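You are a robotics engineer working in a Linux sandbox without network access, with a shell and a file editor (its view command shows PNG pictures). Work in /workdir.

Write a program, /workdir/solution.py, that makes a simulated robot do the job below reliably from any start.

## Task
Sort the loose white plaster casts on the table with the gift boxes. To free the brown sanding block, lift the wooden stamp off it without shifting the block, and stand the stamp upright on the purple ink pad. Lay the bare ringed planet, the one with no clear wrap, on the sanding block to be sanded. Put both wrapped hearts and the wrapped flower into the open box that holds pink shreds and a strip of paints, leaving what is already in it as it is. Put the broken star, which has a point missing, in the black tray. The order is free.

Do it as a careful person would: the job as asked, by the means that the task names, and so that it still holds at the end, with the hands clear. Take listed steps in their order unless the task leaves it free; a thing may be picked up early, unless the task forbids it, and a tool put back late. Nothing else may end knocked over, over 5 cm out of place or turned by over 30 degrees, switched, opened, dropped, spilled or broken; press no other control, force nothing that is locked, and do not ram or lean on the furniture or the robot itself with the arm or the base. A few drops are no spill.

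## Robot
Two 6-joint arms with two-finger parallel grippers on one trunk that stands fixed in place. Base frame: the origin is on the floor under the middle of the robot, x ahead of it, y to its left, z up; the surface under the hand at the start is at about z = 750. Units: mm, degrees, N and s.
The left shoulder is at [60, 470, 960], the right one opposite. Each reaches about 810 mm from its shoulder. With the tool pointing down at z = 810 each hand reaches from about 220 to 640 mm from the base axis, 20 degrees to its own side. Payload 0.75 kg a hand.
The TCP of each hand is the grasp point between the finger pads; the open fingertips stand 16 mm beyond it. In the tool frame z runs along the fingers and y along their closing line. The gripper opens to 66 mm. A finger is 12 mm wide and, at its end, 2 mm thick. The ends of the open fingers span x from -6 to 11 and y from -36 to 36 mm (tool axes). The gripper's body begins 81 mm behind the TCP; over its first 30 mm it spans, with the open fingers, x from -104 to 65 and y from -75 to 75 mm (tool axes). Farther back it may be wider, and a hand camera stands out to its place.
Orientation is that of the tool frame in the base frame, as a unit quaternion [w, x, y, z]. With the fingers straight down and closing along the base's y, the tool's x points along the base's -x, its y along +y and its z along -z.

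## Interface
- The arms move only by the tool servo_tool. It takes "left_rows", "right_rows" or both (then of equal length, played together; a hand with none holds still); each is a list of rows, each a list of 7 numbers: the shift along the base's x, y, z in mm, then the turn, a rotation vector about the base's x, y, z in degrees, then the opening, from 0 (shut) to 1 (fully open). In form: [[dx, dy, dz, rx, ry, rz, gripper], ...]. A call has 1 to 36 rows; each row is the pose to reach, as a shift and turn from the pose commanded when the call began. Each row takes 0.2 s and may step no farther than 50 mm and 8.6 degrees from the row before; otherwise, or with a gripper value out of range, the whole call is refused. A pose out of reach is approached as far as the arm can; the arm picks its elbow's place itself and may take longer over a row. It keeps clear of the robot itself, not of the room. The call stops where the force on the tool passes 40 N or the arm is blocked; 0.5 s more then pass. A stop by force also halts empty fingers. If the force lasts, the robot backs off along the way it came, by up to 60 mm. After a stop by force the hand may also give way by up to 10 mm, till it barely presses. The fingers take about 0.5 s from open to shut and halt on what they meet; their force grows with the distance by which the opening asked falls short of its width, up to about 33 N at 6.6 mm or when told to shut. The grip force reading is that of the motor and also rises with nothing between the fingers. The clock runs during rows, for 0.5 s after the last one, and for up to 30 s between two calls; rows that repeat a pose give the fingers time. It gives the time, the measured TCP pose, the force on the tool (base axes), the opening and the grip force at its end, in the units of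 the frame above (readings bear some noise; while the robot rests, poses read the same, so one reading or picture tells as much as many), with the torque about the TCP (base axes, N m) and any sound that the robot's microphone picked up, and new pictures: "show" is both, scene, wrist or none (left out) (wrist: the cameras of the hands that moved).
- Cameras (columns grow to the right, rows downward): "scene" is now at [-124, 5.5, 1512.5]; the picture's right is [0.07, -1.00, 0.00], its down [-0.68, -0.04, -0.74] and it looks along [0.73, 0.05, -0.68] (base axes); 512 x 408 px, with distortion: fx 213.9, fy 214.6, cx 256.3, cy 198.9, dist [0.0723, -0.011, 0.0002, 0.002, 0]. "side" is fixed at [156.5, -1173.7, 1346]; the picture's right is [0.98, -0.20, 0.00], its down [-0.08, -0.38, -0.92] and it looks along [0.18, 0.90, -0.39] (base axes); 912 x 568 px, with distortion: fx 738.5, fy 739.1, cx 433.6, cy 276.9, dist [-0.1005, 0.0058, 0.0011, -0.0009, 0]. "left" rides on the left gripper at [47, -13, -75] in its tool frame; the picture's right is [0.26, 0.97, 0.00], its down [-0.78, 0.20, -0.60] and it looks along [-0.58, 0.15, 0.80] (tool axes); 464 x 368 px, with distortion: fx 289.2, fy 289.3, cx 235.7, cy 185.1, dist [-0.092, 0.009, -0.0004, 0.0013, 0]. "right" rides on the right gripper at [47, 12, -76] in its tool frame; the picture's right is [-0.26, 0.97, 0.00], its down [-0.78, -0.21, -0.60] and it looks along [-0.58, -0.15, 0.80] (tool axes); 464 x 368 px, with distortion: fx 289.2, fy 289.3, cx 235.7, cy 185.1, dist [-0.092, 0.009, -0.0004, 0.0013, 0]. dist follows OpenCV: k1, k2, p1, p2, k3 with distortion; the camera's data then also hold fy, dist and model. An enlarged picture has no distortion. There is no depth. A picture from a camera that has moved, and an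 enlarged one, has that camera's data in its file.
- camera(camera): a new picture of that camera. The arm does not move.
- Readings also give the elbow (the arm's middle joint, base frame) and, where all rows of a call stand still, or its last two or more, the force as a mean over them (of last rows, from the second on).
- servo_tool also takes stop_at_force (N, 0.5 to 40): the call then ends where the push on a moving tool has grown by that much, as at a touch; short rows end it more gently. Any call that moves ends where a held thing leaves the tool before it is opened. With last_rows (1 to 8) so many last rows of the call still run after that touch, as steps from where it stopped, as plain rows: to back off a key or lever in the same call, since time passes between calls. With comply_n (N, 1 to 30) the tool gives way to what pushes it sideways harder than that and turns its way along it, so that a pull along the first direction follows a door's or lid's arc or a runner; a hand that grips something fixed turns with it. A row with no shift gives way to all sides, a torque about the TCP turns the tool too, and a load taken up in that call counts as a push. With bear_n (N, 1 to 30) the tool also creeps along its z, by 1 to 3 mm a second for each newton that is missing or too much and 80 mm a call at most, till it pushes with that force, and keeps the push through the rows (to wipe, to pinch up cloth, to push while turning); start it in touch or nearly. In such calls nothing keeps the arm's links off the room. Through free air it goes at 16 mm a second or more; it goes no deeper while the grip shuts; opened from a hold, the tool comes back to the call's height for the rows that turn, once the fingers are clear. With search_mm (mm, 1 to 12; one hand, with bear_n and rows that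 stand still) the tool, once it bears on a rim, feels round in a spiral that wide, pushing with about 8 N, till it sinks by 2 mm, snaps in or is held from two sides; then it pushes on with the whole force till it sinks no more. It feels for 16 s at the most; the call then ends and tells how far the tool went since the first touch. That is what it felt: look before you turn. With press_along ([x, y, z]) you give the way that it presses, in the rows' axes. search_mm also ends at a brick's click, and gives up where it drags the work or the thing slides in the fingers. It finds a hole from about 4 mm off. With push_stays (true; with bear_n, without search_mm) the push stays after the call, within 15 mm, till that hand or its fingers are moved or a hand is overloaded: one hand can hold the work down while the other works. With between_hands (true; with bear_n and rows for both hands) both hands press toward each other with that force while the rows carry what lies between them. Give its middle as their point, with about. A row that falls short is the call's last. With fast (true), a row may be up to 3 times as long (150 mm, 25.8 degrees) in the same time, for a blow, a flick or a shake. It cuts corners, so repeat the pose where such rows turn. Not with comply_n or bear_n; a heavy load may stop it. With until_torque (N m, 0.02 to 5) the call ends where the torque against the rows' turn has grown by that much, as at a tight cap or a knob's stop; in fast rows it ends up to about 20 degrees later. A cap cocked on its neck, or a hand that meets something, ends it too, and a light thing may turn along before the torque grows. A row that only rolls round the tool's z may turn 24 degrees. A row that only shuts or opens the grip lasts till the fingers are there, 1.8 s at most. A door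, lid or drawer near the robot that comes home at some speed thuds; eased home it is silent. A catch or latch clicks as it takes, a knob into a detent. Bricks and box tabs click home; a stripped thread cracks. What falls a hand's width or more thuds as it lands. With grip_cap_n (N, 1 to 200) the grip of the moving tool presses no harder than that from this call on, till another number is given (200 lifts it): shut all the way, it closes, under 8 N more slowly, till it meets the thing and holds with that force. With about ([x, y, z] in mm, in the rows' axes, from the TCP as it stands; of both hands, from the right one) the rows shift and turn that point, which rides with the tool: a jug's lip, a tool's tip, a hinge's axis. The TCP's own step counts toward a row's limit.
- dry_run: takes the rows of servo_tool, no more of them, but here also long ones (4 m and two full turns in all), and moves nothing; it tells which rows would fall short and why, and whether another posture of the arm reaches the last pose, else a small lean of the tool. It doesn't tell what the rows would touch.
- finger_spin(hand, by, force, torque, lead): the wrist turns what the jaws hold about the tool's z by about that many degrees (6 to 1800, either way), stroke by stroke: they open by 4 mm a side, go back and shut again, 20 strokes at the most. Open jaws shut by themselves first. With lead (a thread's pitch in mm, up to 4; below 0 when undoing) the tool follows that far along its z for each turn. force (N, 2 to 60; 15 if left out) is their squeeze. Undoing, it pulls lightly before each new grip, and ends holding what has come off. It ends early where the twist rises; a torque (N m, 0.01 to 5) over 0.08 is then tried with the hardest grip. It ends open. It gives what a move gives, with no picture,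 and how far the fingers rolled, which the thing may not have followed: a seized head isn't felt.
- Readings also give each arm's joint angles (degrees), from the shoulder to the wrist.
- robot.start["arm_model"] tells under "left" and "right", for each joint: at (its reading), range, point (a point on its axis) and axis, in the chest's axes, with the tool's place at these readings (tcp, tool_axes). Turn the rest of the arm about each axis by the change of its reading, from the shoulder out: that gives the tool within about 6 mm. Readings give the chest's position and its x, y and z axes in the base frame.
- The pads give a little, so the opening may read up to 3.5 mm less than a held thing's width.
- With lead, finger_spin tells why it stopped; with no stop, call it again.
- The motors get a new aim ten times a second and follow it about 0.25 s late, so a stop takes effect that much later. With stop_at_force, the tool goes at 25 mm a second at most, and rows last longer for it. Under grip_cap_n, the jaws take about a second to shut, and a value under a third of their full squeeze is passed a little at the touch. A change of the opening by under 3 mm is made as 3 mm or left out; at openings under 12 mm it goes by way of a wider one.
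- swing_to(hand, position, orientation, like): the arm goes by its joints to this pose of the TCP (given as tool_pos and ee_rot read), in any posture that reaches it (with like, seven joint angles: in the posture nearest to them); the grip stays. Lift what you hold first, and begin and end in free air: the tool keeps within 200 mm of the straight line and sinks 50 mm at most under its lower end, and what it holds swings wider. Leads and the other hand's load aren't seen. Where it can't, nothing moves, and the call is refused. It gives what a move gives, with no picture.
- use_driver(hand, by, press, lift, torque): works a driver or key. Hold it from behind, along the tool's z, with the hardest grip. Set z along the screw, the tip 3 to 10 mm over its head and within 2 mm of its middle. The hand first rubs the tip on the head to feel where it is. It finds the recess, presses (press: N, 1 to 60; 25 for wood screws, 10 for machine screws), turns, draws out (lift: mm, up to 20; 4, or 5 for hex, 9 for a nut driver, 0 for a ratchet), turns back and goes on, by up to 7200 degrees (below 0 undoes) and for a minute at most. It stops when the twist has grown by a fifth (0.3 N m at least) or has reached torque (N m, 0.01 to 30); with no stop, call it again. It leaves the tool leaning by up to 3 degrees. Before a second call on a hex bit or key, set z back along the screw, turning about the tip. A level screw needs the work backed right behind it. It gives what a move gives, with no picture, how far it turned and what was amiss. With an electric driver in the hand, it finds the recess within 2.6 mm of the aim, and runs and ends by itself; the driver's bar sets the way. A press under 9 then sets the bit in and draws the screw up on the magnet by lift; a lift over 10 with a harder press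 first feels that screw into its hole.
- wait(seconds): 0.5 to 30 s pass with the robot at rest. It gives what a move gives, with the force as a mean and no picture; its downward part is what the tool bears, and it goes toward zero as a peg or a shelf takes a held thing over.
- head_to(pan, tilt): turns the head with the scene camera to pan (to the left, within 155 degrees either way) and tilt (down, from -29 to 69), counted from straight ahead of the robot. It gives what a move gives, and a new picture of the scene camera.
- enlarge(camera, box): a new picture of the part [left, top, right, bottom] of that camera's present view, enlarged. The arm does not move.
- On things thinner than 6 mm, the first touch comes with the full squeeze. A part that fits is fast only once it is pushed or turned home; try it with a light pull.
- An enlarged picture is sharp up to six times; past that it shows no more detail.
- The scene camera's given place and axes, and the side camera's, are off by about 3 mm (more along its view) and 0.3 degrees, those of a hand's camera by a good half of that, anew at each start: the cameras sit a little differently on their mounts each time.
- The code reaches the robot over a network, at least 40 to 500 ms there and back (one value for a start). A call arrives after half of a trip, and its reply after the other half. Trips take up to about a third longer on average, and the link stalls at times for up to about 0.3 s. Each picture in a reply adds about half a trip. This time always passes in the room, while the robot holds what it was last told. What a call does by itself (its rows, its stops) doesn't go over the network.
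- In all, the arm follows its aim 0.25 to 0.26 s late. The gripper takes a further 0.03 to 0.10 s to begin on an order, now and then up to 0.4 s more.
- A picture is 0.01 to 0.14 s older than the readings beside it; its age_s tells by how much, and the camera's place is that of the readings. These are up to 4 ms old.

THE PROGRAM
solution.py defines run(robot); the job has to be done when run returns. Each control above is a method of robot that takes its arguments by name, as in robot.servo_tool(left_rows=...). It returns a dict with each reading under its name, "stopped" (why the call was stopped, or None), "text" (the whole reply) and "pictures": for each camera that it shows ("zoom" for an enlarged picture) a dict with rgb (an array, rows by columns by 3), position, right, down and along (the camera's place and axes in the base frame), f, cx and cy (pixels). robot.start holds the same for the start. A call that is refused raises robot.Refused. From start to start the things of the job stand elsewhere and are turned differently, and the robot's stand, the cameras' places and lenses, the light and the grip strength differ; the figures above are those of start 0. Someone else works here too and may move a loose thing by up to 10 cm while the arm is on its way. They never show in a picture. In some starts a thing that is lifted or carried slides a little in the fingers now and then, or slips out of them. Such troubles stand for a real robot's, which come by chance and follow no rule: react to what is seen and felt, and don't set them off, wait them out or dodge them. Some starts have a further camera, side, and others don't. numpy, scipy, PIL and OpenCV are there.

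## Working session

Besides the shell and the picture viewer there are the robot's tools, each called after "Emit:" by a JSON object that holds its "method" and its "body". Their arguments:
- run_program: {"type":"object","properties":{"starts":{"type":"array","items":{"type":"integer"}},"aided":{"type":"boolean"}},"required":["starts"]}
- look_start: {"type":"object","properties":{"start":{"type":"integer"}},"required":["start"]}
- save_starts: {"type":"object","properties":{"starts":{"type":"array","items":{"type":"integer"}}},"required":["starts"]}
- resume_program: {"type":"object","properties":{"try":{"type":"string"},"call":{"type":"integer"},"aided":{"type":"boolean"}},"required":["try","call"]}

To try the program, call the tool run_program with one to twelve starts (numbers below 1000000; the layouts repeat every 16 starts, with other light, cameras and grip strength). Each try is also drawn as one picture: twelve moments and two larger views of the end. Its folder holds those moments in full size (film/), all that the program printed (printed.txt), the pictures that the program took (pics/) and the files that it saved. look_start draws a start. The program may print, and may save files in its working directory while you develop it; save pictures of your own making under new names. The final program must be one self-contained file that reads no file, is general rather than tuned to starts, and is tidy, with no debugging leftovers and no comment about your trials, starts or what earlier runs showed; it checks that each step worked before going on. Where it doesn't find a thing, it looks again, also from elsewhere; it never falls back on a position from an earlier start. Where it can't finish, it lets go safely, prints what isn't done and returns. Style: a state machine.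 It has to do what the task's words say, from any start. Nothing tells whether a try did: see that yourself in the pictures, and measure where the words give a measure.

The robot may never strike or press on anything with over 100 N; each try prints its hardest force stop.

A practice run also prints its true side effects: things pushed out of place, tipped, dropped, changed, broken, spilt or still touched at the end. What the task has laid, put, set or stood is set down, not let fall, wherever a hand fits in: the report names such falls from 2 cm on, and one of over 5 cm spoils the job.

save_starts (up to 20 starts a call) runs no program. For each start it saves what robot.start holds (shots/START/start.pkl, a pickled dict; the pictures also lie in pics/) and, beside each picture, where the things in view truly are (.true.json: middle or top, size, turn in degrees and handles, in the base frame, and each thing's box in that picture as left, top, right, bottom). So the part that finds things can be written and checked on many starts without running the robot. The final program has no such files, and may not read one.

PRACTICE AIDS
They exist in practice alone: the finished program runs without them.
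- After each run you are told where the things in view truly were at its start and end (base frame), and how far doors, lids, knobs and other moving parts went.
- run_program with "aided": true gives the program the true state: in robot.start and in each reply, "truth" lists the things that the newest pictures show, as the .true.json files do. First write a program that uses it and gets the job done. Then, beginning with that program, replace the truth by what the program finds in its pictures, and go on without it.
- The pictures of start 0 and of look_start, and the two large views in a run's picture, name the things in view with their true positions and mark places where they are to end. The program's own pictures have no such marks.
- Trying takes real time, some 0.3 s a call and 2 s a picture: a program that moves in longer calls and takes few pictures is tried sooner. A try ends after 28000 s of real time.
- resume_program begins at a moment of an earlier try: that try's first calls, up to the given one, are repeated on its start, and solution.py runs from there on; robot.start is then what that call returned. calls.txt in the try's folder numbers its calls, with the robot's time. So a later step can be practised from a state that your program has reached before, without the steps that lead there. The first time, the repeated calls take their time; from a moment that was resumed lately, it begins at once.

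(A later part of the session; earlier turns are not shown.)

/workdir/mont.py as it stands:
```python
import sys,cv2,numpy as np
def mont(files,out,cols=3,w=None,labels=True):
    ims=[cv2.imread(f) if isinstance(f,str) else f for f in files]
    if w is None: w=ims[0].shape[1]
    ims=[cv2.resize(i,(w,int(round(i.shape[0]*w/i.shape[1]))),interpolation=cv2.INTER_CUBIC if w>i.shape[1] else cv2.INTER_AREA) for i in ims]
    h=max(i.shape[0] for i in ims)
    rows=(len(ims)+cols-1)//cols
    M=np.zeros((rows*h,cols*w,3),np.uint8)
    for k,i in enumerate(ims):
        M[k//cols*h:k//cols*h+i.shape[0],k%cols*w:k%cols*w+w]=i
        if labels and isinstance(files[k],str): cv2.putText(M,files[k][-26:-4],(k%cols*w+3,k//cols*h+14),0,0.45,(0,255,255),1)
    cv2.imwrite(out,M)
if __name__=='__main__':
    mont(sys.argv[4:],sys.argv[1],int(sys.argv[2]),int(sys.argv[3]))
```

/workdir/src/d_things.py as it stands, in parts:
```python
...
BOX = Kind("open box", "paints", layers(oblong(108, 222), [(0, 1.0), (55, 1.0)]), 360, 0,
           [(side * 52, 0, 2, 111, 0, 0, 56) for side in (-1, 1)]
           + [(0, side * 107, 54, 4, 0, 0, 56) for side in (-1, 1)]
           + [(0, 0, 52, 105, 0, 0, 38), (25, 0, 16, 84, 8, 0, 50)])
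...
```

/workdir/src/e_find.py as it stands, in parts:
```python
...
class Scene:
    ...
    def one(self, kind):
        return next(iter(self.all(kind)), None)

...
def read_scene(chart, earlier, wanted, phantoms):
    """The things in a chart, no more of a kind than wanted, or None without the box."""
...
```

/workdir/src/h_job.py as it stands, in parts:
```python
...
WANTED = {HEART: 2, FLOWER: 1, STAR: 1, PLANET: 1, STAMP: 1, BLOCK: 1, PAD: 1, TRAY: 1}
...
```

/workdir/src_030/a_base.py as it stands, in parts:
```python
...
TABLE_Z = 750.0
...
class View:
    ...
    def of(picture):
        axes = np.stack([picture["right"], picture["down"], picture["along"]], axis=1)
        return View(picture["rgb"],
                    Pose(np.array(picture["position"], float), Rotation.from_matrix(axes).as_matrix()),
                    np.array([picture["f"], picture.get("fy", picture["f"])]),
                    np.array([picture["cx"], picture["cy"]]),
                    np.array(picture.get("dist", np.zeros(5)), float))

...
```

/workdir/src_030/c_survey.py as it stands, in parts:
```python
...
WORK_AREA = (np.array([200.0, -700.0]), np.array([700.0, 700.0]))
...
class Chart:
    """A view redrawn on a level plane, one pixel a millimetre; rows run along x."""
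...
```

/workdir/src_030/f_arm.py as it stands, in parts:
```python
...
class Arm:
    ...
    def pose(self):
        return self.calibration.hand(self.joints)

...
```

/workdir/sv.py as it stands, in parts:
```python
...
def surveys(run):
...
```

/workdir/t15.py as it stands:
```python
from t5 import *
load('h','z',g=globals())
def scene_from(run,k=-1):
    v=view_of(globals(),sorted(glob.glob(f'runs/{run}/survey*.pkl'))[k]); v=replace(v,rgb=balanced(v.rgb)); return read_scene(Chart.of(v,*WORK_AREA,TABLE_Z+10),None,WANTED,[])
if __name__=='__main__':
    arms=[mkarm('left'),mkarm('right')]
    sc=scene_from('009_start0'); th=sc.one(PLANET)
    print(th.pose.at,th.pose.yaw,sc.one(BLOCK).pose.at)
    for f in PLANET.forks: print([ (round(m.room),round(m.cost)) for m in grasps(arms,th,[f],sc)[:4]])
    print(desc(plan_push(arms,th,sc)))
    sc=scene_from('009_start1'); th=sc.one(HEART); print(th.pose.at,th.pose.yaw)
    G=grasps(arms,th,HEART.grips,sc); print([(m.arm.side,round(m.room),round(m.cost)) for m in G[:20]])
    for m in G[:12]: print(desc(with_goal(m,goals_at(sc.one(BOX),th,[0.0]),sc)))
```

Emit:
{"method": "run_program", "body": {"starts": [158,150,160,157,162]}}

```text
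start 158: the program ran to its end; ended at 414 s after 210 calls; force stops 0; side effects: none; picture: runs/035_start158/film.png
truly, at the start (base frame, mm): stamp middle [314.0, -120.0, 820.0], turned -90.0 degrees; ink pad middle [310.0, -26.0, 757.0], turned 0.0 degrees; wrapped plaster heart middle [292.0, 435.0, 760.0], turned 116.0 degrees; sample box top [282.0, 229.0, 753.0], turned -88.0 degrees; wrapped plaster flower middle [303.0, 535.0, 760.0], turned -46.0 degrees; wrapped plaster heart middle [313.0, 60.0, 793.0], turned -90.0 degrees; plaster planet middle [315.0, -200.0, 761.0], turned 0.0 degrees; sanding block middle [315.0, -120.0, 766.0], turned -90.0 degrees; broken plaster star middle [282.0, -361.0, 759.0], turned -81.0 degrees; black tray top [430.0, -270.0, 754.0], turned -89.0 degrees; sample box tuck flap middle [376.0, 232.0, 928.0], turned to 59.0 degrees (shut 0.0, open 90.0); gift box lid middle [503.0, 194.0, 965.0], turned to -0.0 degrees (shut 0.0, open 150.0); gift box lid middle [512.0, 281.0, 965.0], turned to -0.0 degrees (shut 0.0, open 150.0); gift box middle [503.0, 178.0, 948.0], turned -180.0 degrees; sample box lid middle [356.0, 231.0, 855.0], turned to 115.0 degrees (shut 0.0, open 150.0); gift box middle [512.0, 297.0, 948.0], turned 0.0 degrees
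truly, at the end (base frame, mm): stamp middle [316.0, -27.0, 803.0], turned -173.0 degrees; ink pad middle [311.0, -26.0, 757.0], turned 0.0 degrees; wrapped plaster heart middle [279.0, 227.0, 804.0], turned 46.0 degrees; wrapped plaster flower middle [270.0, 164.0, 799.0], turned -86.0 degrees; wrapped plaster heart middle [247.0, 293.0, 790.0], turned -129.0 degrees; plaster planet middle [312.0, -117.0, 790.0], turned 72.0 degrees; sanding block middle [314.0, -122.0, 766.0], turned -90.0 degrees; broken plaster star middle [427.0, -265.0, 764.0], turned -152.0 degrees; black tray top [430.0, -270.0, 754.0], turned -89.0 degrees; gift box lid middle [492.0, 552.0, 965.0], turned to -0.0 degrees (shut 0.0, open 150.0); gift box middle [492.0, 536.0, 948.0], turned 180.0 degrees; gift box lid middle [473.0, 635.0, 965.0], turned to -0.0 degrees (shut 0.0, open 150.0); gift box middle [473.0, 651.0, 948.0], turned -1.0 degrees; gift box lid middle [500.0, 529.0, 909.0], turned to -0.0 degrees (shut 0.0, open 150.0); gift box lid middle [515.0, 395.0, 965.0], turned to -0.0 degrees (shut 0.0, open 150.0); gift box middle [516.0, 411.0, 948.0], turned 0.0 degrees
truly, parts that move: sample box tuck flap turns from 0 (shut) to 90 (open) degrees: 59 at the start, 59 to 59 on the way, 59 at the end; gift box lid turns from 0 (shut) to 150 (open) degrees: -0 at the start, -0 to -0 on the way, -0 at the end; gift box lid turns from 0 (shut) to 150 (open) degrees: -0 at the start, -0 to -0 on the way, -0 at the end; sample box lid turns from 0 (shut) to 150 (open) degrees: 115 at the start, 115 to 115.6 on the way, 115.6 at the end; gift box lid turns from 0 (shut) to 150 (open) degrees: -0 at the start, -0 to -0 on the way, -0 at the end; gift box lid turns from 0 (shut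) to 150 (open) degrees: -0 at the start, -0 to -0 on the way, -0 at the end; gift box lid turns from 0 (shut) to 150 (open) degrees: -0 at the start, -0 to -0 on the way, -0 at the end; gift box lid turns from 0 (shut) to 150 (open) degrees: -0 at the start, -0 to -0 on the way, -0 at the end
Done.

start 150: the program ran to its end; ended at 605 s after 276 calls; force stops 0; side effects: none; picture: runs/035_start150/film.png
truly, at the start (base frame, mm): stamp middle [314.0, -170.0, 820.0], turned -90.0 degrees; ink pad middle [310.0, -76.0, 757.0], turned 0.0 degrees; wrapped plaster heart middle [270.0, 340.0, 760.0], turned 93.0 degrees; sample box top [282.0, 179.0, 753.0], turned -88.0 degrees; wrapped plaster flower middle [298.0, 546.0, 760.0], turned 88.0 degrees; wrapped plaster heart middle [313.0, 10.0, 793.0], turned -90.0 degrees; plaster planet middle [315.0, -250.0, 761.0], turned 0.0 degrees; sanding block middle [315.0, -170.0, 766.0], turned -90.0 degrees; broken plaster star middle [294.0, -348.0, 759.0], turned 144.0 degrees; black tray top [469.0, -330.0, 754.0], turned 91.0 degrees; sample box tuck flap middle [376.0, 182.0, 928.0], turned to 59.0 degrees (shut 0.0, open 90.0); sample box lid middle [356.0, 181.0, 855.0], turned to 115.0 degrees (shut 0.0, open 150.0); gift box lid middle [503.0, 144.0, 965.0], turned to -0.0 degrees (shut 0.0, open 150.0); gift box middle [503.0, 128.0, 948.0], turned -180.0 degrees; gift box lid middle [496.0, -134.0, 909.0], turned to -0.0 degrees (shut 0.0, open 150.0); gift box lid middle [506.0, 121.0, 909.0], turned to -0.0 degrees (shut 0.0, open 150.0)
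truly, at the end (base frame, mm): stamp middle [312.0, -78.0, 803.0], turned -177.0 degrees; ink pad middle [311.0, -76.0, 757.0], turned 0.0 degrees; wrapped plaster heart middle [273.0, 181.0, 803.0], turned 58.0 degrees; sample box top [285.0, 176.0, 753.0], turned -87.0 degrees; wrapped plaster flower middle [267.0, 115.0, 798.0], turned -16.0 degrees; wrapped plaster heart middle [246.0, 235.0, 788.0], turned -128.0 degrees; plaster planet middle [313.0, -169.0, 790.0], turned -101.0 degrees; sanding block middle [315.0, -171.0, 766.0], turned -90.0 degrees; broken plaster star middle [471.0, -327.0, 764.0], turned 152.0 degrees; black tray top [469.0, -330.0, 754.0], turned 91.0 degrees; gift box lid middle [473.0, 585.0, 965.0], turned to -0.0 degrees (shut 0.0, open 150.0); gift box lid middle [492.0, 502.0, 965.0], turned to -0.0 degrees (shut 0.0, open 150.0); gift box middle [473.0, 601.0, 948.0], turned -1.0 degrees; gift box middle [492.0, 486.0, 948.0], turned 180.0 degrees; gift box lid middle [499.0, 479.0, 909.0], turned to -0.0 degrees (shut 0.0, open 150.0); gift box lid middle [492.0, 598.0, 909.0], turned to -0.0 degrees (shut 0.0, open 150.0)
truly, parts that move: sample box tuck flap turns from 0 (shut) to 90 (open) degrees: 59 at the start, 59 to 59 on the way, 59 at the end; sample box lid turns from 0 (shut) to 150 (open) degrees: 115 at the start, 115 to 115.6 on the way, 115.6 at the end; gift box lid turns from 0 (shut) to 150 (open) degrees: -0 at the start, -0 to -0 on the way, -0 at the end; gift box lid turns from 0 (shut) to 150 (open) degrees: -0 at the start, -0 to -0 on the way, -0 at the end; gift box lid turns from 0 (shut) to 150 (open) degrees: -0 at the start, -0 to -0 on the way, -0 at the end; gift box lid turns from 0 (shut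) to 150 (open) degrees: -0 at the start, -0 to -0 on the way, -0 at the end; gift box lid turns from 0 (shut) to 150 (open) degrees: -0 at the start, -0 to -0 on the way, -0 at the end; gift box lid turns from 0 (shut) to 150 (open) degrees: -0 at the start, -0 to -0 on the way, -0 at the end
Trouble in 'carry': the left arm was stopped: stopped in row 6 (left hand): the held thing left the tool; the commanded pose is now the measured one
Trouble in 'carry': the left arm was stopped: stopped in row 5 (left hand): the held thing left the tool; the commanded pose is now the measured one
Done.

start 160: the program ran to its end; ended at 526 s after 271 calls; force stops 0; side effects: none; picture: runs/035_start160/film.png
truly, at the start (base frame, mm): stamp middle [364.0, -120.0, 820.0], turned -90.0 degrees; ink pad middle [360.0, -26.0, 757.0], turned 0.0 degrees; wrapped plaster heart middle [355.0, 420.0, 760.0], turned -169.0 degrees; sample box top [332.0, 229.0, 753.0], turned -88.0 degrees; wrapped plaster flower middle [366.0, 571.0, 761.0], turned -17.0 degrees; wrapped plaster heart middle [363.0, 60.0, 793.0], turned -90.0 degrees; plaster planet middle [365.0, -200.0, 761.0], turned 0.0 degrees; sanding block middle [365.0, -120.0, 766.0], turned -90.0 degrees; broken plaster star middle [325.0, -375.0, 759.0], turned 80.0 degrees; black tray top [503.0, -286.0, 754.0], turned 65.0 degrees; sample box tuck flap middle [426.0, 232.0, 928.0], turned to 59.0 degrees (shut 0.0, open 90.0); sample box lid middle [406.0, 231.0, 855.0], turned to 115.0 degrees (shut 0.0, open 150.0); gift box lid middle [553.0, 194.0, 965.0], turned to -0.0 degrees (shut 0.0, open 150.0); gift box middle [553.0, 178.0, 948.0], turned -180.0 degrees; gift box lid middle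 [546.0, -84.0, 909.0], turned to -0.0 degrees (shut 0.0, open 150.0); gift box lid middle [562.0, 281.0, 965.0], turned to -0.0 degrees (shut 0.0, open 150.0)
truly, at the end (base frame, mm): stamp middle [360.0, -21.0, 803.0], turned -6.0 degrees; ink pad middle [361.0, -26.0, 757.0], turned 0.0 degrees; wrapped plaster heart middle [306.0, 219.0, 801.0], turned -149.0 degrees; wrapped plaster flower middle [311.0, 157.0, 798.0], turned -66.0 degrees; wrapped plaster heart middle [297.0, 288.0, 790.0], turned -129.0 degrees; plaster planet middle [363.0, -118.0, 790.0], turned -37.0 degrees; sanding block middle [365.0, -120.0, 766.0], turned -90.0 degrees; broken plaster star middle [511.0, -287.0, 764.0], turned 117.0 degrees; black tray top [504.0, -286.0, 754.0], turned 65.0 degrees; gift box lid middle [542.0, 552.0, 965.0], turned to -0.0 degrees (shut 0.0, open 150.0); gift box lid middle [523.0, 635.0, 965.0], turned to -0.0 degrees (shut 0.0, open 150.0); gift box middle [542.0, 536.0, 948.0], turned 180.0 degrees; gift box middle [523.0, 651.0, 948.0], turned -1.0 degrees; gift box lid middle [550.0, 529.0, 909.0], turned to -0.0 degrees (shut 0.0, open 150.0); gift box lid middle [565.0, 395.0, 965.0], turned to -0.0 degrees (shut 0.0, open 150.0); gift box middle [549.0, 545.0, 892.0], turned 2.0 degrees
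truly, parts that move: sample box tuck flap turns from 0 (shut) to 90 (open) degrees: 59 at the start, 59 to 59 on the way, 59 at the end; sample box lid turns from 0 (shut) to 150 (open) degrees: 115 at the start, 115 to 115 on the way, 115 at the end; gift box lid turns from 0 (shut) to 150 (open) degrees: -0 at the start, -0 to -0 on the way, -0 at the end; gift box lid turns from 0 (shut) to 150 (open) degrees: -0 at the start, -0 to -0 on the way, -0 at the end; gift box lid turns from 0 (shut) to 150 (open) degrees: -0 at the start, -0 to -0 on the way, -0 at the end; gift box lid turns from 0 (shut) to 150 (open) degrees: -0 at the start, -0 to -0 on the way, -0 at the end; gift box lid turns from 0 (shut) to 150 (open) degrees: -0 at the start, -0 to -0 on the way, -0 at the end; gift box lid turns from 0 (shut) to 150 (open) degrees: -0 at the start, -0 to -0 on the way, -0 at the end
Done.

start 157: the program ran to its end; ended at 439 s after 244 calls; force stops 0; side effects: none; picture: runs/035_start157/film.png
truly, at the start (base frame, mm): stamp middle [414.0, -170.0, 820.0], turned -90.0 degrees; ink pad middle [410.0, -76.0, 757.0], turned 0.0 degrees; wrapped plaster heart middle [413.0, 340.0, 760.0], turned -90.0 degrees; sample box top [382.0, 179.0, 753.0], turned -88.0 degrees; wrapped plaster flower middle [377.0, 413.0, 760.0], turned -172.0 degrees; wrapped plaster heart middle [413.0, 10.0, 793.0], turned -90.0 degrees; plaster planet middle [415.0, -250.0, 761.0], turned 0.0 degrees; sanding block middle [415.0, -170.0, 766.0], turned -90.0 degrees; broken plaster star middle [408.0, -429.0, 759.0], turned 74.0 degrees; black tray top [530.0, -320.0, 754.0], turned -89.0 degrees; sample box tuck flap middle [476.0, 182.0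, 928.0], turned to 59.0 degrees (shut 0.0, open 90.0); gift box lid middle [596.0, -134.0, 909.0], turned to -0.0 degrees (shut 0.0, open 150.0); gift box middle [597.0, -118.0, 892.0], turned -2.0 degrees; sponge middle [415.0, 10.0, 767.0]; sample box lid middle [456.0, 181.0, 855.0], turned to 115.0 degrees (shut 0.0, open 150.0); gift box lid middle [602.0, -92.0, 853.0], turned to -0.0 degrees (shut 0.0, open 150.0)
truly, at the end (base frame, mm): stamp middle [416.0, -76.0, 803.0], turned -172.0 degrees; ink pad middle [411.0, -76.0, 757.0], turned 0.0 degrees; wrapped plaster heart middle [360.0, 178.0, 804.0], turned -130.0 degrees; sample box top [384.0, 179.0, 753.0], turned -89.0 degrees; wrapped plaster flower middle [354.0, 107.0, 795.0], turned 91.0 degrees; wrapped plaster heart middle [346.0, 241.0, 790.0], turned -129.0 degrees; plaster planet middle [412.0, -171.0, 790.0], turned -92.0 degrees; sanding block middle [414.0, -170.0, 766.0], turned -90.0 degrees; broken plaster star middle [531.0, -327.0, 764.0], turned 32.0 degrees; black tray top [530.0, -320.0, 754.0], turned -89.0 degrees; gift box lid middle [573.0, 585.0, 965.0], turned to -0.0 degrees (shut 0.0, open 150.0); gift box lid middle [592.0, 502.0, 965.0], turned to -0.0 degrees (shut 0.0, open 150.0); gift box middle [573.0, 601.0, 948.0], turned 0.0 degrees; gift box middle [592.0, 486.0, 948.0], turned 180.0 degrees; gift box lid middle [593.0, 598.0, 909.0], turned to -0.0 degrees (shut 0.0, open 150.0); gift box lid middle [600.0, 479.0, 909.0], turned to -0.0 degrees (shut 0.0, open 150.0)
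truly, parts that move: sample box tuck flap turns from 0 (shut) to 90 (open) degrees: 59 at the start, 59 to 59 on the way, 59 at the end; gift box lid turns from 0 (shut) to 150 (open) degrees: -0 at the start, -0 to -0 on the way, -0 at the end; sample box lid turns from 0 (shut) to 150 (open) degrees: 115 at the start, 115 to 115 on the way, 115 at the end; gift box lid turns from 0 (shut) to 150 (open) degrees: -0 at the start, -0 to -0 on the way, -0 at the end; gift box lid turns from 0 (shut) to 150 (open) degrees: -0 at the start, -0 to -0 on the way, -0 at the end; gift box lid turns from 0 (shut) to 150 (open) degrees: -0 at the start, -0 to -0 on the way, -0 at the end; gift box lid turns from 0 (shut) to 150 (open) degrees: -0 at the start, -0 to -0 on the way, -0 at the end; gift box lid turns from 0 (shut) to 150 (open) degrees: -0 at the start, -0 to -0 on the way, -0 at the end
Done.

start 162: the program ran to its end; ended at 483 s after 243 calls; force stops 0; side effects: none; picture: runs/035_start162/film.png
truly, at the start (base frame, mm): stamp middle [364.0, -170.0, 820.0], turned -90.0 degrees; ink pad middle [360.0, -76.0, 757.0], turned 0.0 degrees; wrapped plaster heart middle [326.0, 345.0, 760.0], turned -167.0 degrees; sample box top [332.0, 179.0, 753.0], turned -88.0 degrees; wrapped plaster flower middle [353.0, 487.0, 760.0], turned -155.0 degrees; wrapped plaster heart middle [363.0, 10.0, 793.0], turned -90.0 degrees; plaster planet middle [365.0, -250.0, 761.0], turned 0.0 degrees; sanding block middle [365.0, -170.0, 766.0], turned -90.0 degrees; broken plaster star middle [337.0, -335.0, 759.0], turned -176.0 degrees; black tray top [501.0, -329.0, 754.0], turned 88.0 degrees; sample box tuck flap middle [426.0, 182.0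, 928.0], turned to 59.0 degrees (shut 0.0, open 90.0); sample box lid middle [406.0, 181.0, 855.0], turned to 115.0 degrees (shut 0.0, open 150.0); gift box lid middle [553.0, 144.0, 965.0], turned to -0.0 degrees (shut 0.0, open 150.0); gift box lid middle [546.0, -134.0, 909.0], turned to -0.0 degrees (shut 0.0, open 150.0); gift box middle [553.0, 128.0, 948.0], turned -180.0 degrees; gift box middle [547.0, -118.0, 892.0], turned -2.0 degrees
truly, at the end (base frame, mm): stamp middle [357.0, -72.0, 803.0], turned -7.0 degrees; ink pad middle [361.0, -76.0, 757.0], turned 0.0 degrees; wrapped plaster heart middle [329.0, 179.0, 804.0], turned 140.0 degrees; wrapped plaster flower middle [313.0, 107.0, 798.0], turned 170.0 degrees; wrapped plaster heart middle [295.0, 233.0, 789.0], turned -125.0 degrees; plaster planet middle [358.0, -176.0, 790.0], turned -92.0 degrees; sanding block middle [364.0, -171.0, 766.0], turned -89.0 degrees; broken plaster star middle [502.0, -325.0, 764.0], turned -178.0 degrees; black tray top [501.0, -329.0, 754.0], turned 88.0 degrees; gift box lid middle [523.0, 585.0, 965.0], turned to -0.0 degrees (shut 0.0, open 150.0); gift box lid middle [542.0, 502.0, 965.0], turned to -0.0 degrees (shut 0.0, open 150.0); gift box middle [523.0, 601.0, 948.0], turned -1.0 degrees; gift box middle [542.0, 486.0, 948.0], turned 180.0 degrees; gift box lid middle [550.0, 479.0, 909.0], turned to -0.0 degrees (shut 0.0, open 150.0); gift box lid middle [543.0, 598.0, 909.0], turned to -0.0 degrees (shut 0.0, open 150.0); gift box middle [549.0, 495.0, 892.0], turned 2.0 degrees
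truly, parts that move: sample box tuck flap turns from 0 (shut) to 90 (open) degrees: 59 at the start, 59 to 59 on the way, 59 at the end; sample box lid turns from 0 (shut) to 150 (open) degrees: 115 at the start, 115 to 115.3 on the way, 115.3 at the end; gift box lid turns from 0 (shut) to 150 (open) degrees: -0 at the start, -0 to -0 on the way, -0 at the end; gift box lid turns from 0 (shut) to 150 (open) degrees: -0 at the start, -0 to -0 on the way, -0 at the end; gift box lid turns from 0 (shut) to 150 (open) degrees: -0 at the start, -0 to -0 on the way, -0 at the end; gift box lid turns from 0 (shut) to 150 (open) degrees: -0 at the start, -0 to -0 on the way, -0 at the end; gift box lid turns from 0 (shut) to 150 (open) degrees: -0 at the start, -0 to -0 on the way, -0 at the end; gift box lid turns from 0 (shut) to 150 (open) degrees: -0 at the start, -0 to -0 on the way, -0 at the end
Done.
```

```bash
cd /workdir; cat > endf.py <<'E'
"""endf.py RUN... : last survey of final-build runs"""
from sv import *
ims=[]
for run in sys.argv[1:]:
    S=surveys(run); n,v=S[-1]
    b=read_scene(Chart.of(S[0][1],*WORK_AREA,TABLE_Z+10),None,WANTED,[]).one(BOX).pose.at
    c=Chart.of(v,b[:2]+[-70,-680],b[:2]+[240,200],TABLE_Z+20); im=np.ascontiguousarray(np.clip(np.nan_to_num(c.rgb),0,255).astype(np.uint8)[::-1,::-1,::-1]); cv2.putText(im,run,(3,14),0,.5,(0,255,255),1); ims.append(im)
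mont(ims,'v/a.png',2,880)
E
python3 endf.py 035_start158 035_start150 035_start160 035_start157 035_start162
```

```text
(no output)
```

View /workdir/v/a.png

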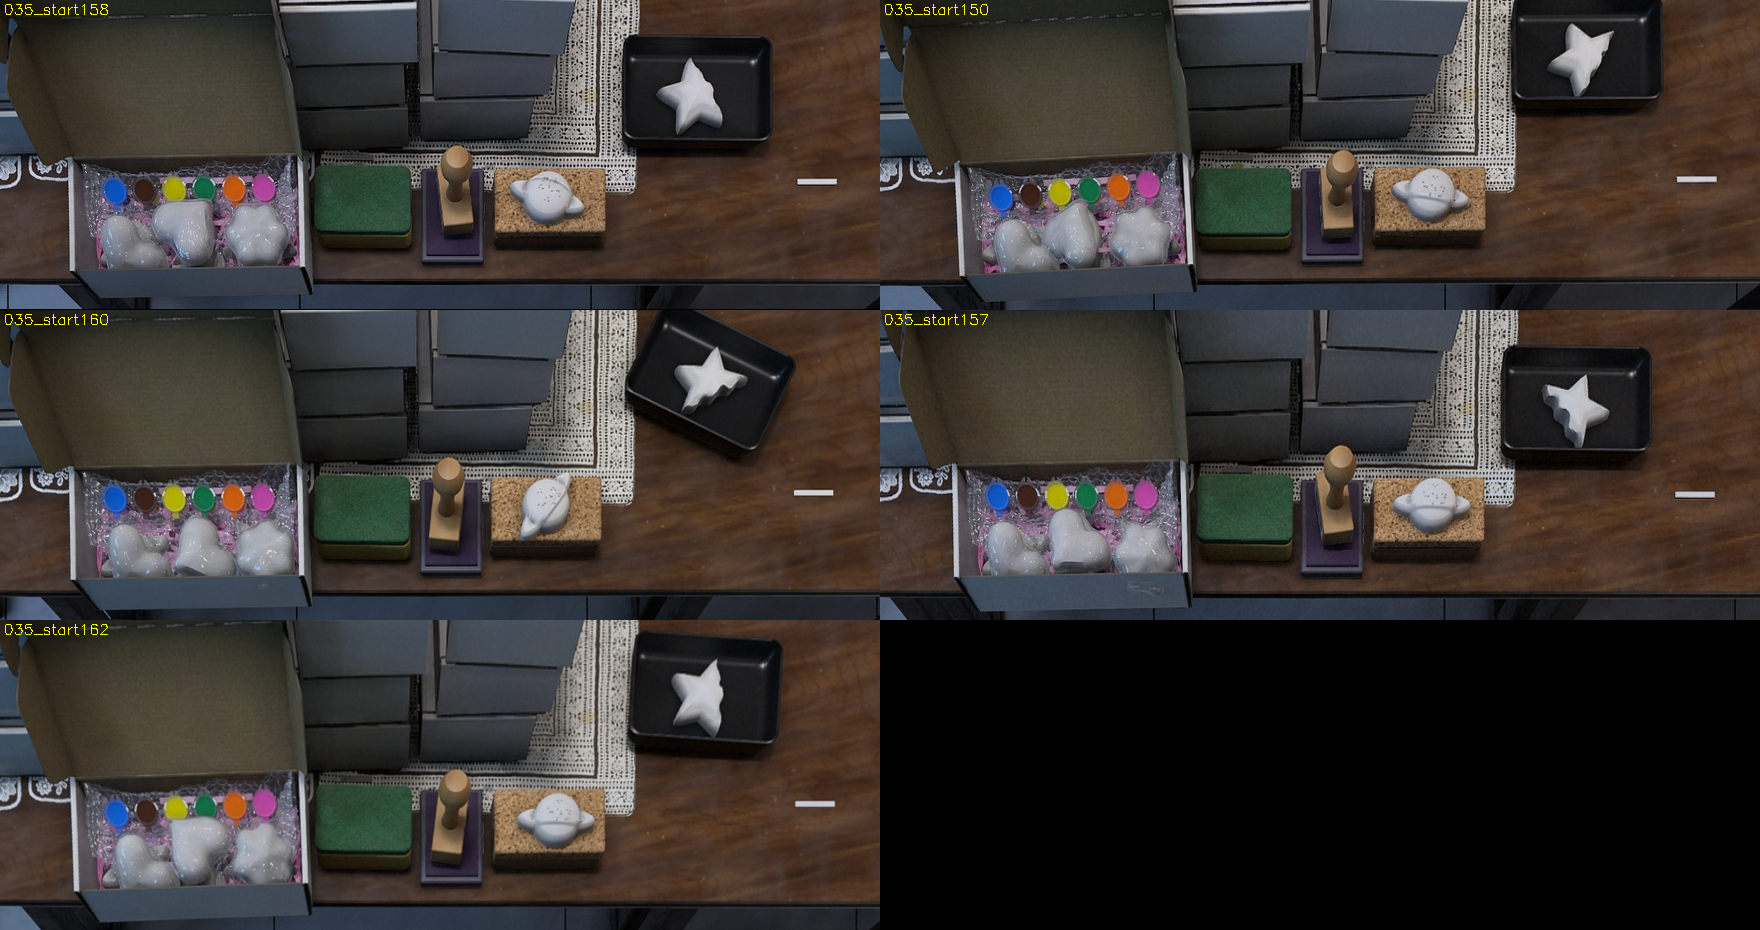

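Emit:
{"method": "run_program", "body": {"starts": [161,159,147,149,152,155]}}

```text
start 161: the program ran to its end; ended at 382 s after 222 calls; force stops 0; side effects: none; picture: runs/036_start161/film.png
truly, at the start (base frame, mm): stamp middle [414.0, -270.0, 820.0], turned -90.0 degrees; ink pad middle [410.0, -176.0, 757.0], turned 0.0 degrees; wrapped plaster heart middle [389.0, 250.0, 760.0], turned 93.0 degrees; sample box top [382.0, 79.0, 753.0], turned -88.0 degrees; wrapped plaster flower middle [398.0, 396.0, 760.0], turned 115.0 degrees; wrapped plaster heart middle [413.0, -90.0, 793.0], turned -90.0 degrees; plaster planet middle [415.0, -350.0, 761.0], turned 0.0 degrees; sanding block middle [415.0, -270.0, 766.0], turned -90.0 degrees; broken plaster star middle [393.0, -463.0, 759.0], turned -129.0 degrees; black tray top [530.0, -420.0, 754.0], turned -89.0 degrees; sample box tuck flap middle [476.0, 82.0, 928.0], turned to 59.0 degrees (shut 0.0, open 90.0); sample box lid middle [456.0, 81.0, 855.0], turned to 115.0 degrees (shut 0.0, open 150.0); orange paint pot lid middle [409.0, 38.0, 797.0], turned to -0.0 degrees (shut 0.0, open 160.0); pink paint pot lid middle [410.0, 9.0, 797.0], turned to -0.0 degrees (shut 0.0, open 160.0); green paint pot lid middle [409.0, 66.0, 797.0], turned to -0.0 degrees (shut 0.0, open 160.0); yellow paint pot lid middle [408.0, 95.0, 797.0], turned to -0.0 degrees (shut 0.0, open 160.0)
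truly, at the end (base frame, mm): stamp middle [415.0, -179.0, 803.0], turned -173.0 degrees; ink pad middle [411.0, -176.0, 757.0], turned 0.0 degrees; wrapped plaster heart middle [372.0, 73.0, 804.0], turned 140.0 degrees; wrapped plaster flower middle [367.0, 137.0, 799.0], turned 124.0 degrees; wrapped plaster heart middle [359.0, 21.0, 798.0], turned 177.0 degrees; plaster planet middle [409.0, -265.0, 790.0], turned -78.0 degrees; sanding block middle [415.0, -267.0, 766.0], turned -90.0 degrees; broken plaster star middle [526.0, -418.0, 764.0], turned -147.0 degrees; black tray top [530.0, -420.0, 754.0], turned -89.0 degrees; gift box lid middle [573.0, 485.0, 965.0], turned to -0.0 degrees (shut 0.0, open 150.0); gift box middle [573.0, 501.0, 948.0], turned -1.0 degrees; gift box lid middle [592.0, 402.0, 965.0], turned to -0.0 degrees (shut 0.0, open 150.0); gift box lid middle [592.0, 498.0, 909.0], turned to -0.0 degrees (shut 0.0, open 150.0); gift box middle [592.0, 514.0, 892.0], turned 1.0 degrees; gift box middle [592.0, 386.0, 948.0], turned 180.0 degrees; card offcut middle [450.0, -550.0, 751.0], turned -90.0 degrees
truly, parts that move: sample box tuck flap turns from 0 (shut) to 90 (open) degrees: 59 at the start, 59 to 59 on the way, 59 at the end; sample box lid turns from 0 (shut) to 150 (open) degrees: 115 at the start, 115 to 115 on the way, 115 at the end; orange paint pot lid turns from 0 (shut) to 160 (open) degrees: -0 at the start, -0 to -0 on the way, -0 at the end; pink paint pot lid turns from 0 (shut) to 160 (open) degrees: -0 at the start, -0 to -0 on the way, -0 at the end; green paint pot lid turns from 0 (shut) to 160 (open) degrees: -0 at the start, -0 to -0 on the way, -0 at the end; yellow paint pot lid turns from 0 (shut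) to 160 (open) degrees: -0 at the start, -0 to -0 on the way, -0 at the end; gift box lid turns from 0 (shut) to 150 (open) degrees: -0 at the start, -0 to -0 on the way, -0 at the end; gift box lid turns from 0 (shut) to 150 (open) degrees: -0 at the start, -0 to -0 on the way, -0 at the end
Done.

start 159: the program ran to its end; ended at 496 s after 246 calls; force stops 0; side effects: none; picture: runs/036_start159/film.png
truly, at the start (base frame, mm): stamp middle [414.0, -170.0, 820.0], turned -90.0 degrees; ink pad middle [410.0, -76.0, 757.0], turned 0.0 degrees; wrapped plaster heart middle [413.0, 340.0, 760.0], turned -90.0 degrees; sample box top [382.0, 179.0, 753.0], turned -88.0 degrees; wrapped plaster flower middle [389.0, 441.0, 760.0], turned 91.0 degrees; wrapped plaster heart middle [413.0, 10.0, 793.0], turned -90.0 degrees; plaster planet middle [415.0, -250.0, 761.0], turned 0.0 degrees; sanding block middle [415.0, -170.0, 766.0], turned -90.0 degrees; broken plaster star middle [430.0, -327.0, 759.0], turned 4.0 degrees; black tray top [530.0, -320.0, 754.0], turned -89.0 degrees; gift box lid middle [596.0, -134.0, 909.0], turned to -0.0 degrees (shut 0.0, open 150.0); gift box middle [597.0, -118.0, 892.0], turned -2.0 degrees; sample box tuck flap middle [476.0, 182.0, 928.0], turned to 59.0 degrees (shut 0.0, open 90.0); gift box lid middle [602.0, -92.0, 853.0], turned to -0.0 degrees (shut 0.0, open 150.0); gift box middle [603.0, -107.0, 836.0], turned -178.0 degrees; sponge middle [415.0, 10.0, 767.0]
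truly, at the end (base frame, mm): stamp middle [412.0, -77.0, 803.0], turned -176.0 degrees; ink pad middle [411.0, -76.0, 757.0], turned 0.0 degrees; wrapped plaster heart middle [356.0, 169.0, 801.0], turned -153.0 degrees; wrapped plaster flower middle [353.0, 228.0, 794.0], turned 39.0 degrees; wrapped plaster heart middle [369.0, 111.0, 799.0], turned -88.0 degrees; plaster planet middle [412.0, -170.0, 790.0], turned -56.0 degrees; sanding block middle [415.0, -170.0, 766.0], turned -90.0 degrees; broken plaster star middle [530.0, -328.0, 764.0], turned 3.0 degrees; black tray top [530.0, -320.0, 754.0], turned -89.0 degrees; gift box lid middle [573.0, 585.0, 965.0], turned to -0.0 degrees (shut 0.0, open 150.0); gift box lid middle [592.0, 502.0, 965.0], turned to -0.0 degrees (shut 0.0, open 150.0); gift box middle [573.0, 601.0, 948.0], turned -1.0 degrees; gift box middle [592.0, 486.0, 948.0], turned 180.0 degrees; gift box lid middle [600.0, 479.0, 909.0], turned to -0.0 degrees (shut 0.0, open 150.0); gift box lid middle [593.0, 598.0, 909.0], turned to -0.0 degrees (shut 0.0, open 150.0); gift box middle [599.0, 495.0, 892.0], turned 2.0 degrees
truly, parts that move: gift box lid turns from 0 (shut) to 150 (open) degrees: -0 at the start, -0 to -0 on the way, -0 at the end; sample box tuck flap turns from 0 (shut) to 90 (open) degrees: 59 at the start, 59 to 59 on the way, 59 at the end; gift box lid turns from 0 (shut) to 150 (open) degrees: -0 at the start, -0 to -0 on the way, -0 at the end; gift box lid turns from 0 (shut) to 150 (open) degrees: -0 at the start, -0 to -0 on the way, -0 at the end; gift box lid turns from 0 (shut) to 150 (open) degrees: -0 at the start, -0 to -0 on the way, -0 at the end; gift box lid turns from 0 (shut) to 150 (open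) degrees: -0 at the start, -0 to -0 on the way, -0 at the end; gift box lid turns from 0 (shut) to 150 (open) degrees: -0 at the start, -0 to -0 on the way, -0 at the end; gift box lid turns from 0 (shut) to 150 (open) degrees: -0 at the start, -0 to -0 on the way, -0 at the end
Done.

start 147: the program ran to its end; ended at 419 s after 230 calls; force stops 0; side effects: none; picture: runs/036_start147/film.png
truly, at the start (base frame, mm): stamp middle [414.0, -320.0, 820.0], turned -90.0 degrees; ink pad middle [410.0, -226.0, 757.0], turned 0.0 degrees; wrapped plaster heart middle [395.0, 223.0, 760.0], turned -158.0 degrees; sample box top [382.0, 29.0, 753.0], turned -88.0 degrees; wrapped plaster flower middle [402.0, 331.0, 760.0], turned -78.0 degrees; wrapped plaster heart middle [413.0, -140.0, 793.0], turned -90.0 degrees; plaster planet middle [415.0, -400.0, 761.0], turned 0.0 degrees; sanding block middle [415.0, -320.0, 766.0], turned -90.0 degrees; broken plaster star middle [399.0, -502.0, 759.0], turned 21.0 degrees; black tray top [554.0, -472.0, 754.0], turned 165.0 degrees; sample box tuck flap middle [476.0, 32.0, 928.0], turned to 59.0 degrees (shut 0.0, open 90.0); sample box lid middle [456.0, 31.0, 855.0], turned to 115.0 degrees (shut 0.0, open 150.0); yellow paint pot lid middle [408.0, 45.0, 797.0], turned to -0.0 degrees (shut 0.0, open 160.0); green paint pot lid middle [409.0, 16.0, 797.0], turned to -0.0 degrees (shut 0.0, open 160.0); brown paint pot lid middle [407.0, 73.0, 797.0], turned to -0.0 degrees (shut 0.0, open 160.0); orange paint pot lid middle [409.0, -12.0, 797.0], turned to -0.0 degrees (shut 0.0, open 160.0)
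truly, at the end (base frame, mm): stamp middle [409.0, -223.0, 803.0], turned -3.0 degrees; ink pad middle [411.0, -226.0, 757.0], turned 0.0 degrees; wrapped plaster heart middle [354.0, 20.0, 801.0], turned -149.0 degrees; wrapped plaster flower middle [363.0, -43.0, 798.0], turned -137.0 degrees; wrapped plaster heart middle [345.0, 95.0, 789.0], turned -128.0 degrees; plaster planet middle [409.0, -323.0, 790.0], turned -96.0 degrees; sanding block middle [414.0, -321.0, 766.0], turned -90.0 degrees; broken plaster star middle [559.0, -474.0, 764.0], turned 39.0 degrees; black tray top [554.0, -472.0, 754.0], turned 165.0 degrees; gift box lid middle [573.0, 435.0, 965.0], turned to -0.0 degrees (shut 0.0, open 150.0); gift box middle [573.0, 451.0, 948.0], turned -1.0 degrees; gift box lid middle [592.0, 448.0, 909.0], turned to -0.0 degrees (shut 0.0, open 150.0); gift box lid middle [592.0, 352.0, 965.0], turned to -0.0 degrees (shut 0.0, open 150.0); gift box middle [592.0, 464.0, 892.0], turned 1.0 degrees; gift box middle [592.0, 336.0, 948.0], turned 180.0 degrees; card offcut middle [450.0, -600.0, 751.0], turned -90.0 degrees
truly, parts that move: sample box tuck flap turns from 0 (shut) to 90 (open) degrees: 59 at the start, 59 to 59 on the way, 59 at the end; sample box lid turns from 0 (shut) to 150 (open) degrees: 115 at the start, 115 to 115.3 on the way, 115.3 at the end; yellow paint pot lid turns from 0 (shut) to 160 (open) degrees: -0 at the start, -0 to -0 on the way, -0 at the end; green paint pot lid turns from 0 (shut) to 160 (open) degrees: -0 at the start, -0 to -0 on the way, -0 at the end; brown paint pot lid turns from 0 (shut) to 160 (open) degrees: -0 at the start, -0 to -0 on the way, -0 at the end; orange paint pot lid turns from 0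 (shut) to 160 (open) degrees: -0 at the start, -0 to -0 on the way, -0 at the end; gift box lid turns from 0 (shut) to 150 (open) degrees: -0 at the start, -0 to -0 on the way, -0 at the end; gift box lid turns from 0 (shut) to 150 (open) degrees: -0 at the start, -0 to -0 on the way, -0 at the end
Done.

start 149: the program ran to its end; ended at 452 s after 252 calls; force stops 0; side effects: none; picture: runs/036_start149/film.png
truly, at the start (base frame, mm): stamp middle [314.0, -270.0, 820.0], turned -90.0 degrees; ink pad middle [310.0, -176.0, 757.0], turned 0.0 degrees; wrapped plaster heart middle [312.0, 248.0, 760.0], turned -1.0 degrees; sample box top [282.0, 79.0, 753.0], turned -88.0 degrees; wrapped plaster flower middle [286.0, 375.0, 760.0], turned 16.0 degrees; wrapped plaster heart middle [313.0, -90.0, 793.0], turned -90.0 degrees; plaster planet middle [315.0, -350.0, 761.0], turned 0.0 degrees; sanding block middle [315.0, -270.0, 766.0], turned -90.0 degrees; broken plaster star middle [281.0, -476.0, 759.0], turned 32.0 degrees; black tray top [430.0, -420.0, 754.0], turned -89.0 degrees; sample box tuck flap middle [376.0, 82.0, 928.0], turned to 59.0 degrees (shut 0.0, open 90.0); gift box lid middle [496.0, -234.0, 909.0], turned to -0.0 degrees (shut 0.0, open 150.0); gift box middle [497.0, -218.0, 892.0], turned -2.0 degrees; sample box lid middle [356.0, 81.0, 855.0], turned to 115.0 degrees (shut 0.0, open 150.0); gift box lid middle [502.0, -192.0, 853.0], turned to -0.0 degrees (shut 0.0, open 150.0); gift box lid middle [503.0, 44.0, 965.0], turned to -0.0 degrees (shut 0.0, open 150.0)
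truly, at the end (base frame, mm): stamp middle [307.0, -172.0, 803.0], turned -9.0 degrees; ink pad middle [310.0, -176.0, 757.0], turned 0.0 degrees; wrapped plaster heart middle [254.0, 94.0, 797.0], turned -25.0 degrees; wrapped plaster flower middle [266.0, 24.0, 798.0], turned -68.0 degrees; wrapped plaster heart middle [248.0, 155.0, 792.0], turned -111.0 degrees; plaster planet middle [311.0, -268.0, 790.0], turned -81.0 degrees; sanding block middle [314.0, -271.0, 766.0], turned -90.0 degrees; broken plaster star middle [434.0, -423.0, 764.0], turned 36.0 degrees; black tray top [430.0, -420.0, 754.0], turned -89.0 degrees; gift box lid middle [473.0, 485.0, 965.0], turned to -0.0 degrees (shut 0.0, open 150.0); gift box middle [473.0, 501.0, 948.0], turned 0.0 degrees; gift box lid middle [492.0, 402.0, 965.0], turned to -0.0 degrees (shut 0.0, open 150.0); gift box lid middle [492.0, 498.0, 909.0], turned to -0.0 degrees (shut 0.0, open 150.0); gift box middle [492.0, 514.0, 892.0], turned 1.0 degrees; gift box middle [492.0, 386.0, 948.0], turned 180.0 degrees; gift box lid middle [500.0, 379.0, 909.0], turned to -0.0 degrees (shut 0.0, open 150.0)
truly, parts that move: sample box tuck flap turns from 0 (shut) to 90 (open) degrees: 59 at the start, 59 to 59 on the way, 59 at the end; gift box lid turns from 0 (shut) to 150 (open) degrees: -0 at the start, -0 to -0 on the way, -0 at the end; sample box lid turns from 0 (shut) to 150 (open) degrees: 115 at the start, 115 to 115 on the way, 115 at the end; gift box lid turns from 0 (shut) to 150 (open) degrees: -0 at the start, -0 to -0 on the way, -0 at the end; gift box lid turns from 0 (shut) to 150 (open) degrees: -0 at the start, -0 to -0 on the way, -0 at the end; gift box lid turns from 0 (shut) to 150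 (open) degrees: -0 at the start, -0 to -0 on the way, -0 at the end; gift box lid turns from 0 (shut) to 150 (open) degrees: -0 at the start, -0 to -0 on the way, -0 at the end; gift box lid turns from 0 (shut) to 150 (open) degrees: -0 at the start, -0 to -0 on the way, -0 at the end
Trouble in 'aim': the broken star isn't where it was
Done.

start 152: the program ran to its end; ended at 376 s after 216 calls; force stops 0; side effects: none; picture: runs/036_start152/film.png
truly, at the start (base frame, mm): stamp middle [464.0, -220.0, 820.0], turned -90.0 degrees; ink pad middle [460.0, -126.0, 757.0], turned 0.0 degrees; wrapped plaster heart middle [434.0, 344.0, 760.0], turned 175.0 degrees; sample box top [432.0, 129.0, 753.0], turned -88.0 degrees; wrapped plaster flower middle [465.0, 439.0, 760.0], turned -36.0 degrees; wrapped plaster heart middle [463.0, -40.0, 793.0], turned -90.0 degrees; plaster planet middle [465.0, -300.0, 761.0], turned 0.0 degrees; sanding block middle [465.0, -220.0, 766.0], turned -90.0 degrees; broken plaster star middle [461.0, -501.0, 759.0], turned 117.0 degrees; black tray top [580.0, -370.0, 754.0], turned -89.0 degrees; sample box tuck flap middle [526.0, 132.0, 928.0], turned to 59.0 degrees (shut 0.0, open 90.0); sample box lid middle [506.0, 131.0, 855.0], turned to 115.0 degrees (shut 0.0, open 150.0); paper shred middle [399.0, 167.0, 781.0], its own corners [[379.0, 234.0, 799.0], [422.0, 102.0, 775.0], [425.0, 105.0, 774.0], [384.0, 234.0, 799.0]], 100% lying open; plaster rocket middle [421.0, 128.0, 781.0], turned -89.0 degrees; yellow paint pot lid middle [458.0, 145.0, 797.0], turned to -0.0 degrees (shut 0.0, open 160.0); green paint pot lid middle [459.0, 116.0, 797.0], turned to -0.0 degrees (shut 0.0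, open 160.0)
truly, at the end (base frame, mm): stamp middle [466.0, -130.0, 803.0], turned -173.0 degrees; ink pad middle [461.0, -126.0, 757.0], turned 0.0 degrees; wrapped plaster heart middle [405.0, 117.0, 801.0], turned -152.0 degrees; wrapped plaster flower middle [401.0, 184.0, 794.0], turned -43.0 degrees; wrapped plaster heart middle [414.0, 62.0, 798.0], turned -93.0 degrees; plaster planet middle [458.0, -221.0, 790.0], turned -87.0 degrees; sanding block middle [464.0, -220.0, 766.0], turned -90.0 degrees; broken plaster star middle [586.0, -369.0, 764.0], turned 143.0 degrees; black tray top [580.0, -370.0, 754.0], turned -89.0 degrees; gift box lid middle [623.0, 535.0, 965.0], turned to -0.0 degrees (shut 0.0, open 150.0); gift box middle [623.0, 551.0, 948.0], turned -1.0 degrees; gift box lid middle [642.0, 452.0, 965.0], turned to -0.0 degrees (shut 0.0, open 150.0); gift box middle [642.0, 436.0, 948.0], turned 180.0 degrees; gift box lid middle [642.0, 548.0, 909.0], turned to -0.0 degrees (shut 0.0, open 150.0); card offcut middle [500.0, -500.0, 751.0], turned -90.0 degrees; gift box middle [642.0, 564.0, 892.0], turned 1.0 degrees
truly, parts that move: sample box tuck flap turns from 0 (shut) to 90 (open) degrees: 59 at the start, 59 to 59 on the way, 59 at the end; sample box lid turns from 0 (shut) to 150 (open) degrees: 115 at the start, 115 to 115 on the way, 115 at the end; yellow paint pot lid turns from 0 (shut) to 160 (open) degrees: -0 at the start, -0 to -0 on the way, -0 at the end; green paint pot lid turns from 0 (shut) to 160 (open) degrees: -0 at the start, -0 to -0 on the way, -0 at the end; gift box lid turns from 0 (shut) to 150 (open) degrees: -0 at the start, -0 to -0 on the way, -0 at the end; gift box lid turns from 0 (shut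) to 150 (open) degrees: -0 at the start, -0 to -0 on the way, -0 at the end; gift box lid turns from 0 (shut) to 150 (open) degrees: -0 at the start, -0 to -0 on the way, -0 at the end; gift box lid turns from 0 (shut) to 150 (open) degrees: -0 at the start, -0 to -0 on the way, -0 at the end
Done.

start 155: the program ran to its end; ended at 389 s after 217 calls; force stops 0; side effects: none; picture: runs/036_start155/film.png
truly, at the start (base frame, mm): stamp middle [364.0, -220.0, 820.0], turned -90.0 degrees; ink pad middle [360.0, -126.0, 757.0], turned 0.0 degrees; wrapped plaster heart middle [327.0, 310.0, 760.0], turned -57.0 degrees; sample box top [332.0, 129.0, 753.0], turned -88.0 degrees; wrapped plaster flower middle [336.0, 414.0, 760.0], turned -20.0 degrees; wrapped plaster heart middle [363.0, -40.0, 793.0], turned -90.0 degrees; plaster planet middle [365.0, -300.0, 761.0], turned 0.0 degrees; sanding block middle [365.0, -220.0, 766.0], turned -90.0 degrees; broken plaster star middle [440.0, -495.0, 759.0], turned 94.0 degrees; black tray top [480.0, -370.0, 754.0], turned -89.0 degrees; sample box tuck flap middle [426.0, 132.0, 928.0], turned to 59.0 degrees (shut 0.0, open 90.0); gift box lid middle [546.0, -184.0, 909.0], turned to -0.0 degrees (shut 0.0, open 150.0); sample box lid middle [406.0, 131.0, 855.0], turned to 115.0 degrees (shut 0.0, open 150.0); gift box middle [547.0, -168.0, 892.0], turned -2.0 degrees; pink paint pot lid middle [360.0, 59.0, 797.0], turned to -0.0 degrees (shut 0.0, open 160.0); orange paint pot lid middle [360.0, 88.0, 797.0], turned to -0.0 degrees (shut 0.0, open 160.0)
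truly, at the end (base frame, mm): stamp middle [359.0, -122.0, 803.0], turned -3.0 degrees; ink pad middle [361.0, -126.0, 757.0], turned 0.0 degrees; wrapped plaster heart middle [301.0, 113.0, 796.0], turned -40.0 degrees; sample box top [332.0, 130.0, 753.0], turned -88.0 degrees; wrapped plaster flower middle [297.0, 190.0, 790.0], turned -87.0 degrees; wrapped plaster heart middle [310.0, 77.0, 797.0], turned -145.0 degrees; plaster planet middle [360.0, -221.0, 790.0], turned -77.0 degrees; sanding block middle [364.0, -220.0, 766.0], turned -90.0 degrees; broken plaster star middle [484.0, -365.0, 764.0], turned 141.0 degrees; black tray top [480.0, -370.0, 754.0], turned -89.0 degrees; gift box lid middle [523.0, 535.0, 965.0], turned to -0.0 degrees (shut 0.0, open 150.0); gift box middle [523.0, 551.0, 948.0], turned -1.0 degrees; gift box lid middle [542.0, 452.0, 965.0], turned to -0.0 degrees (shut 0.0, open 150.0); gift box middle [542.0, 436.0, 948.0], turned 180.0 degrees; gift box lid middle [542.0, 548.0, 909.0], turned to -0.0 degrees (shut 0.0, open 150.0); gift box lid middle [550.0, 429.0, 909.0], turned to -0.0 degrees (shut 0.0, open 150.0)
truly, parts that move: sample box tuck flap turns from 0 (shut) to 90 (open) degrees: 59 at the start, 59 to 59 on the way, 59 at the end; gift box lid turns from 0 (shut) to 150 (open) degrees: -0 at the start, -0 to -0 on the way, -0 at the end; sample box lid turns from 0 (shut) to 150 (open) degrees: 115 at the start, 115 to 115 on the way, 115 at the end; pink paint pot lid turns from 0 (shut) to 160 (open) degrees: -0 at the start, -0 to -0 on the way, -0 at the end; orange paint pot lid turns from 0 (shut) to 160 (open) degrees: -0 at the start, -0 to -0 on the way, -0 at the end; gift box lid turns from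 0 (shut) to 150 (open) degrees: -0 at the start, -0 to -0 on the way, -0 at the end; gift box lid turns from 0 (shut) to 150 (open) degrees: -0 at the start, -0 to -0 on the way, -0 at the end; gift box lid turns from 0 (shut) to 150 (open) degrees: -0 at the start, -0 to -0 on the way, -0 at the end
Done.
```

```bash
cd /workdir; cmp solution.py v/final_035.py && echo same; python3 endf.py 036_start161 036_start159 036_start147 036_start149 036_start152 036_start155
```

```text
same
```

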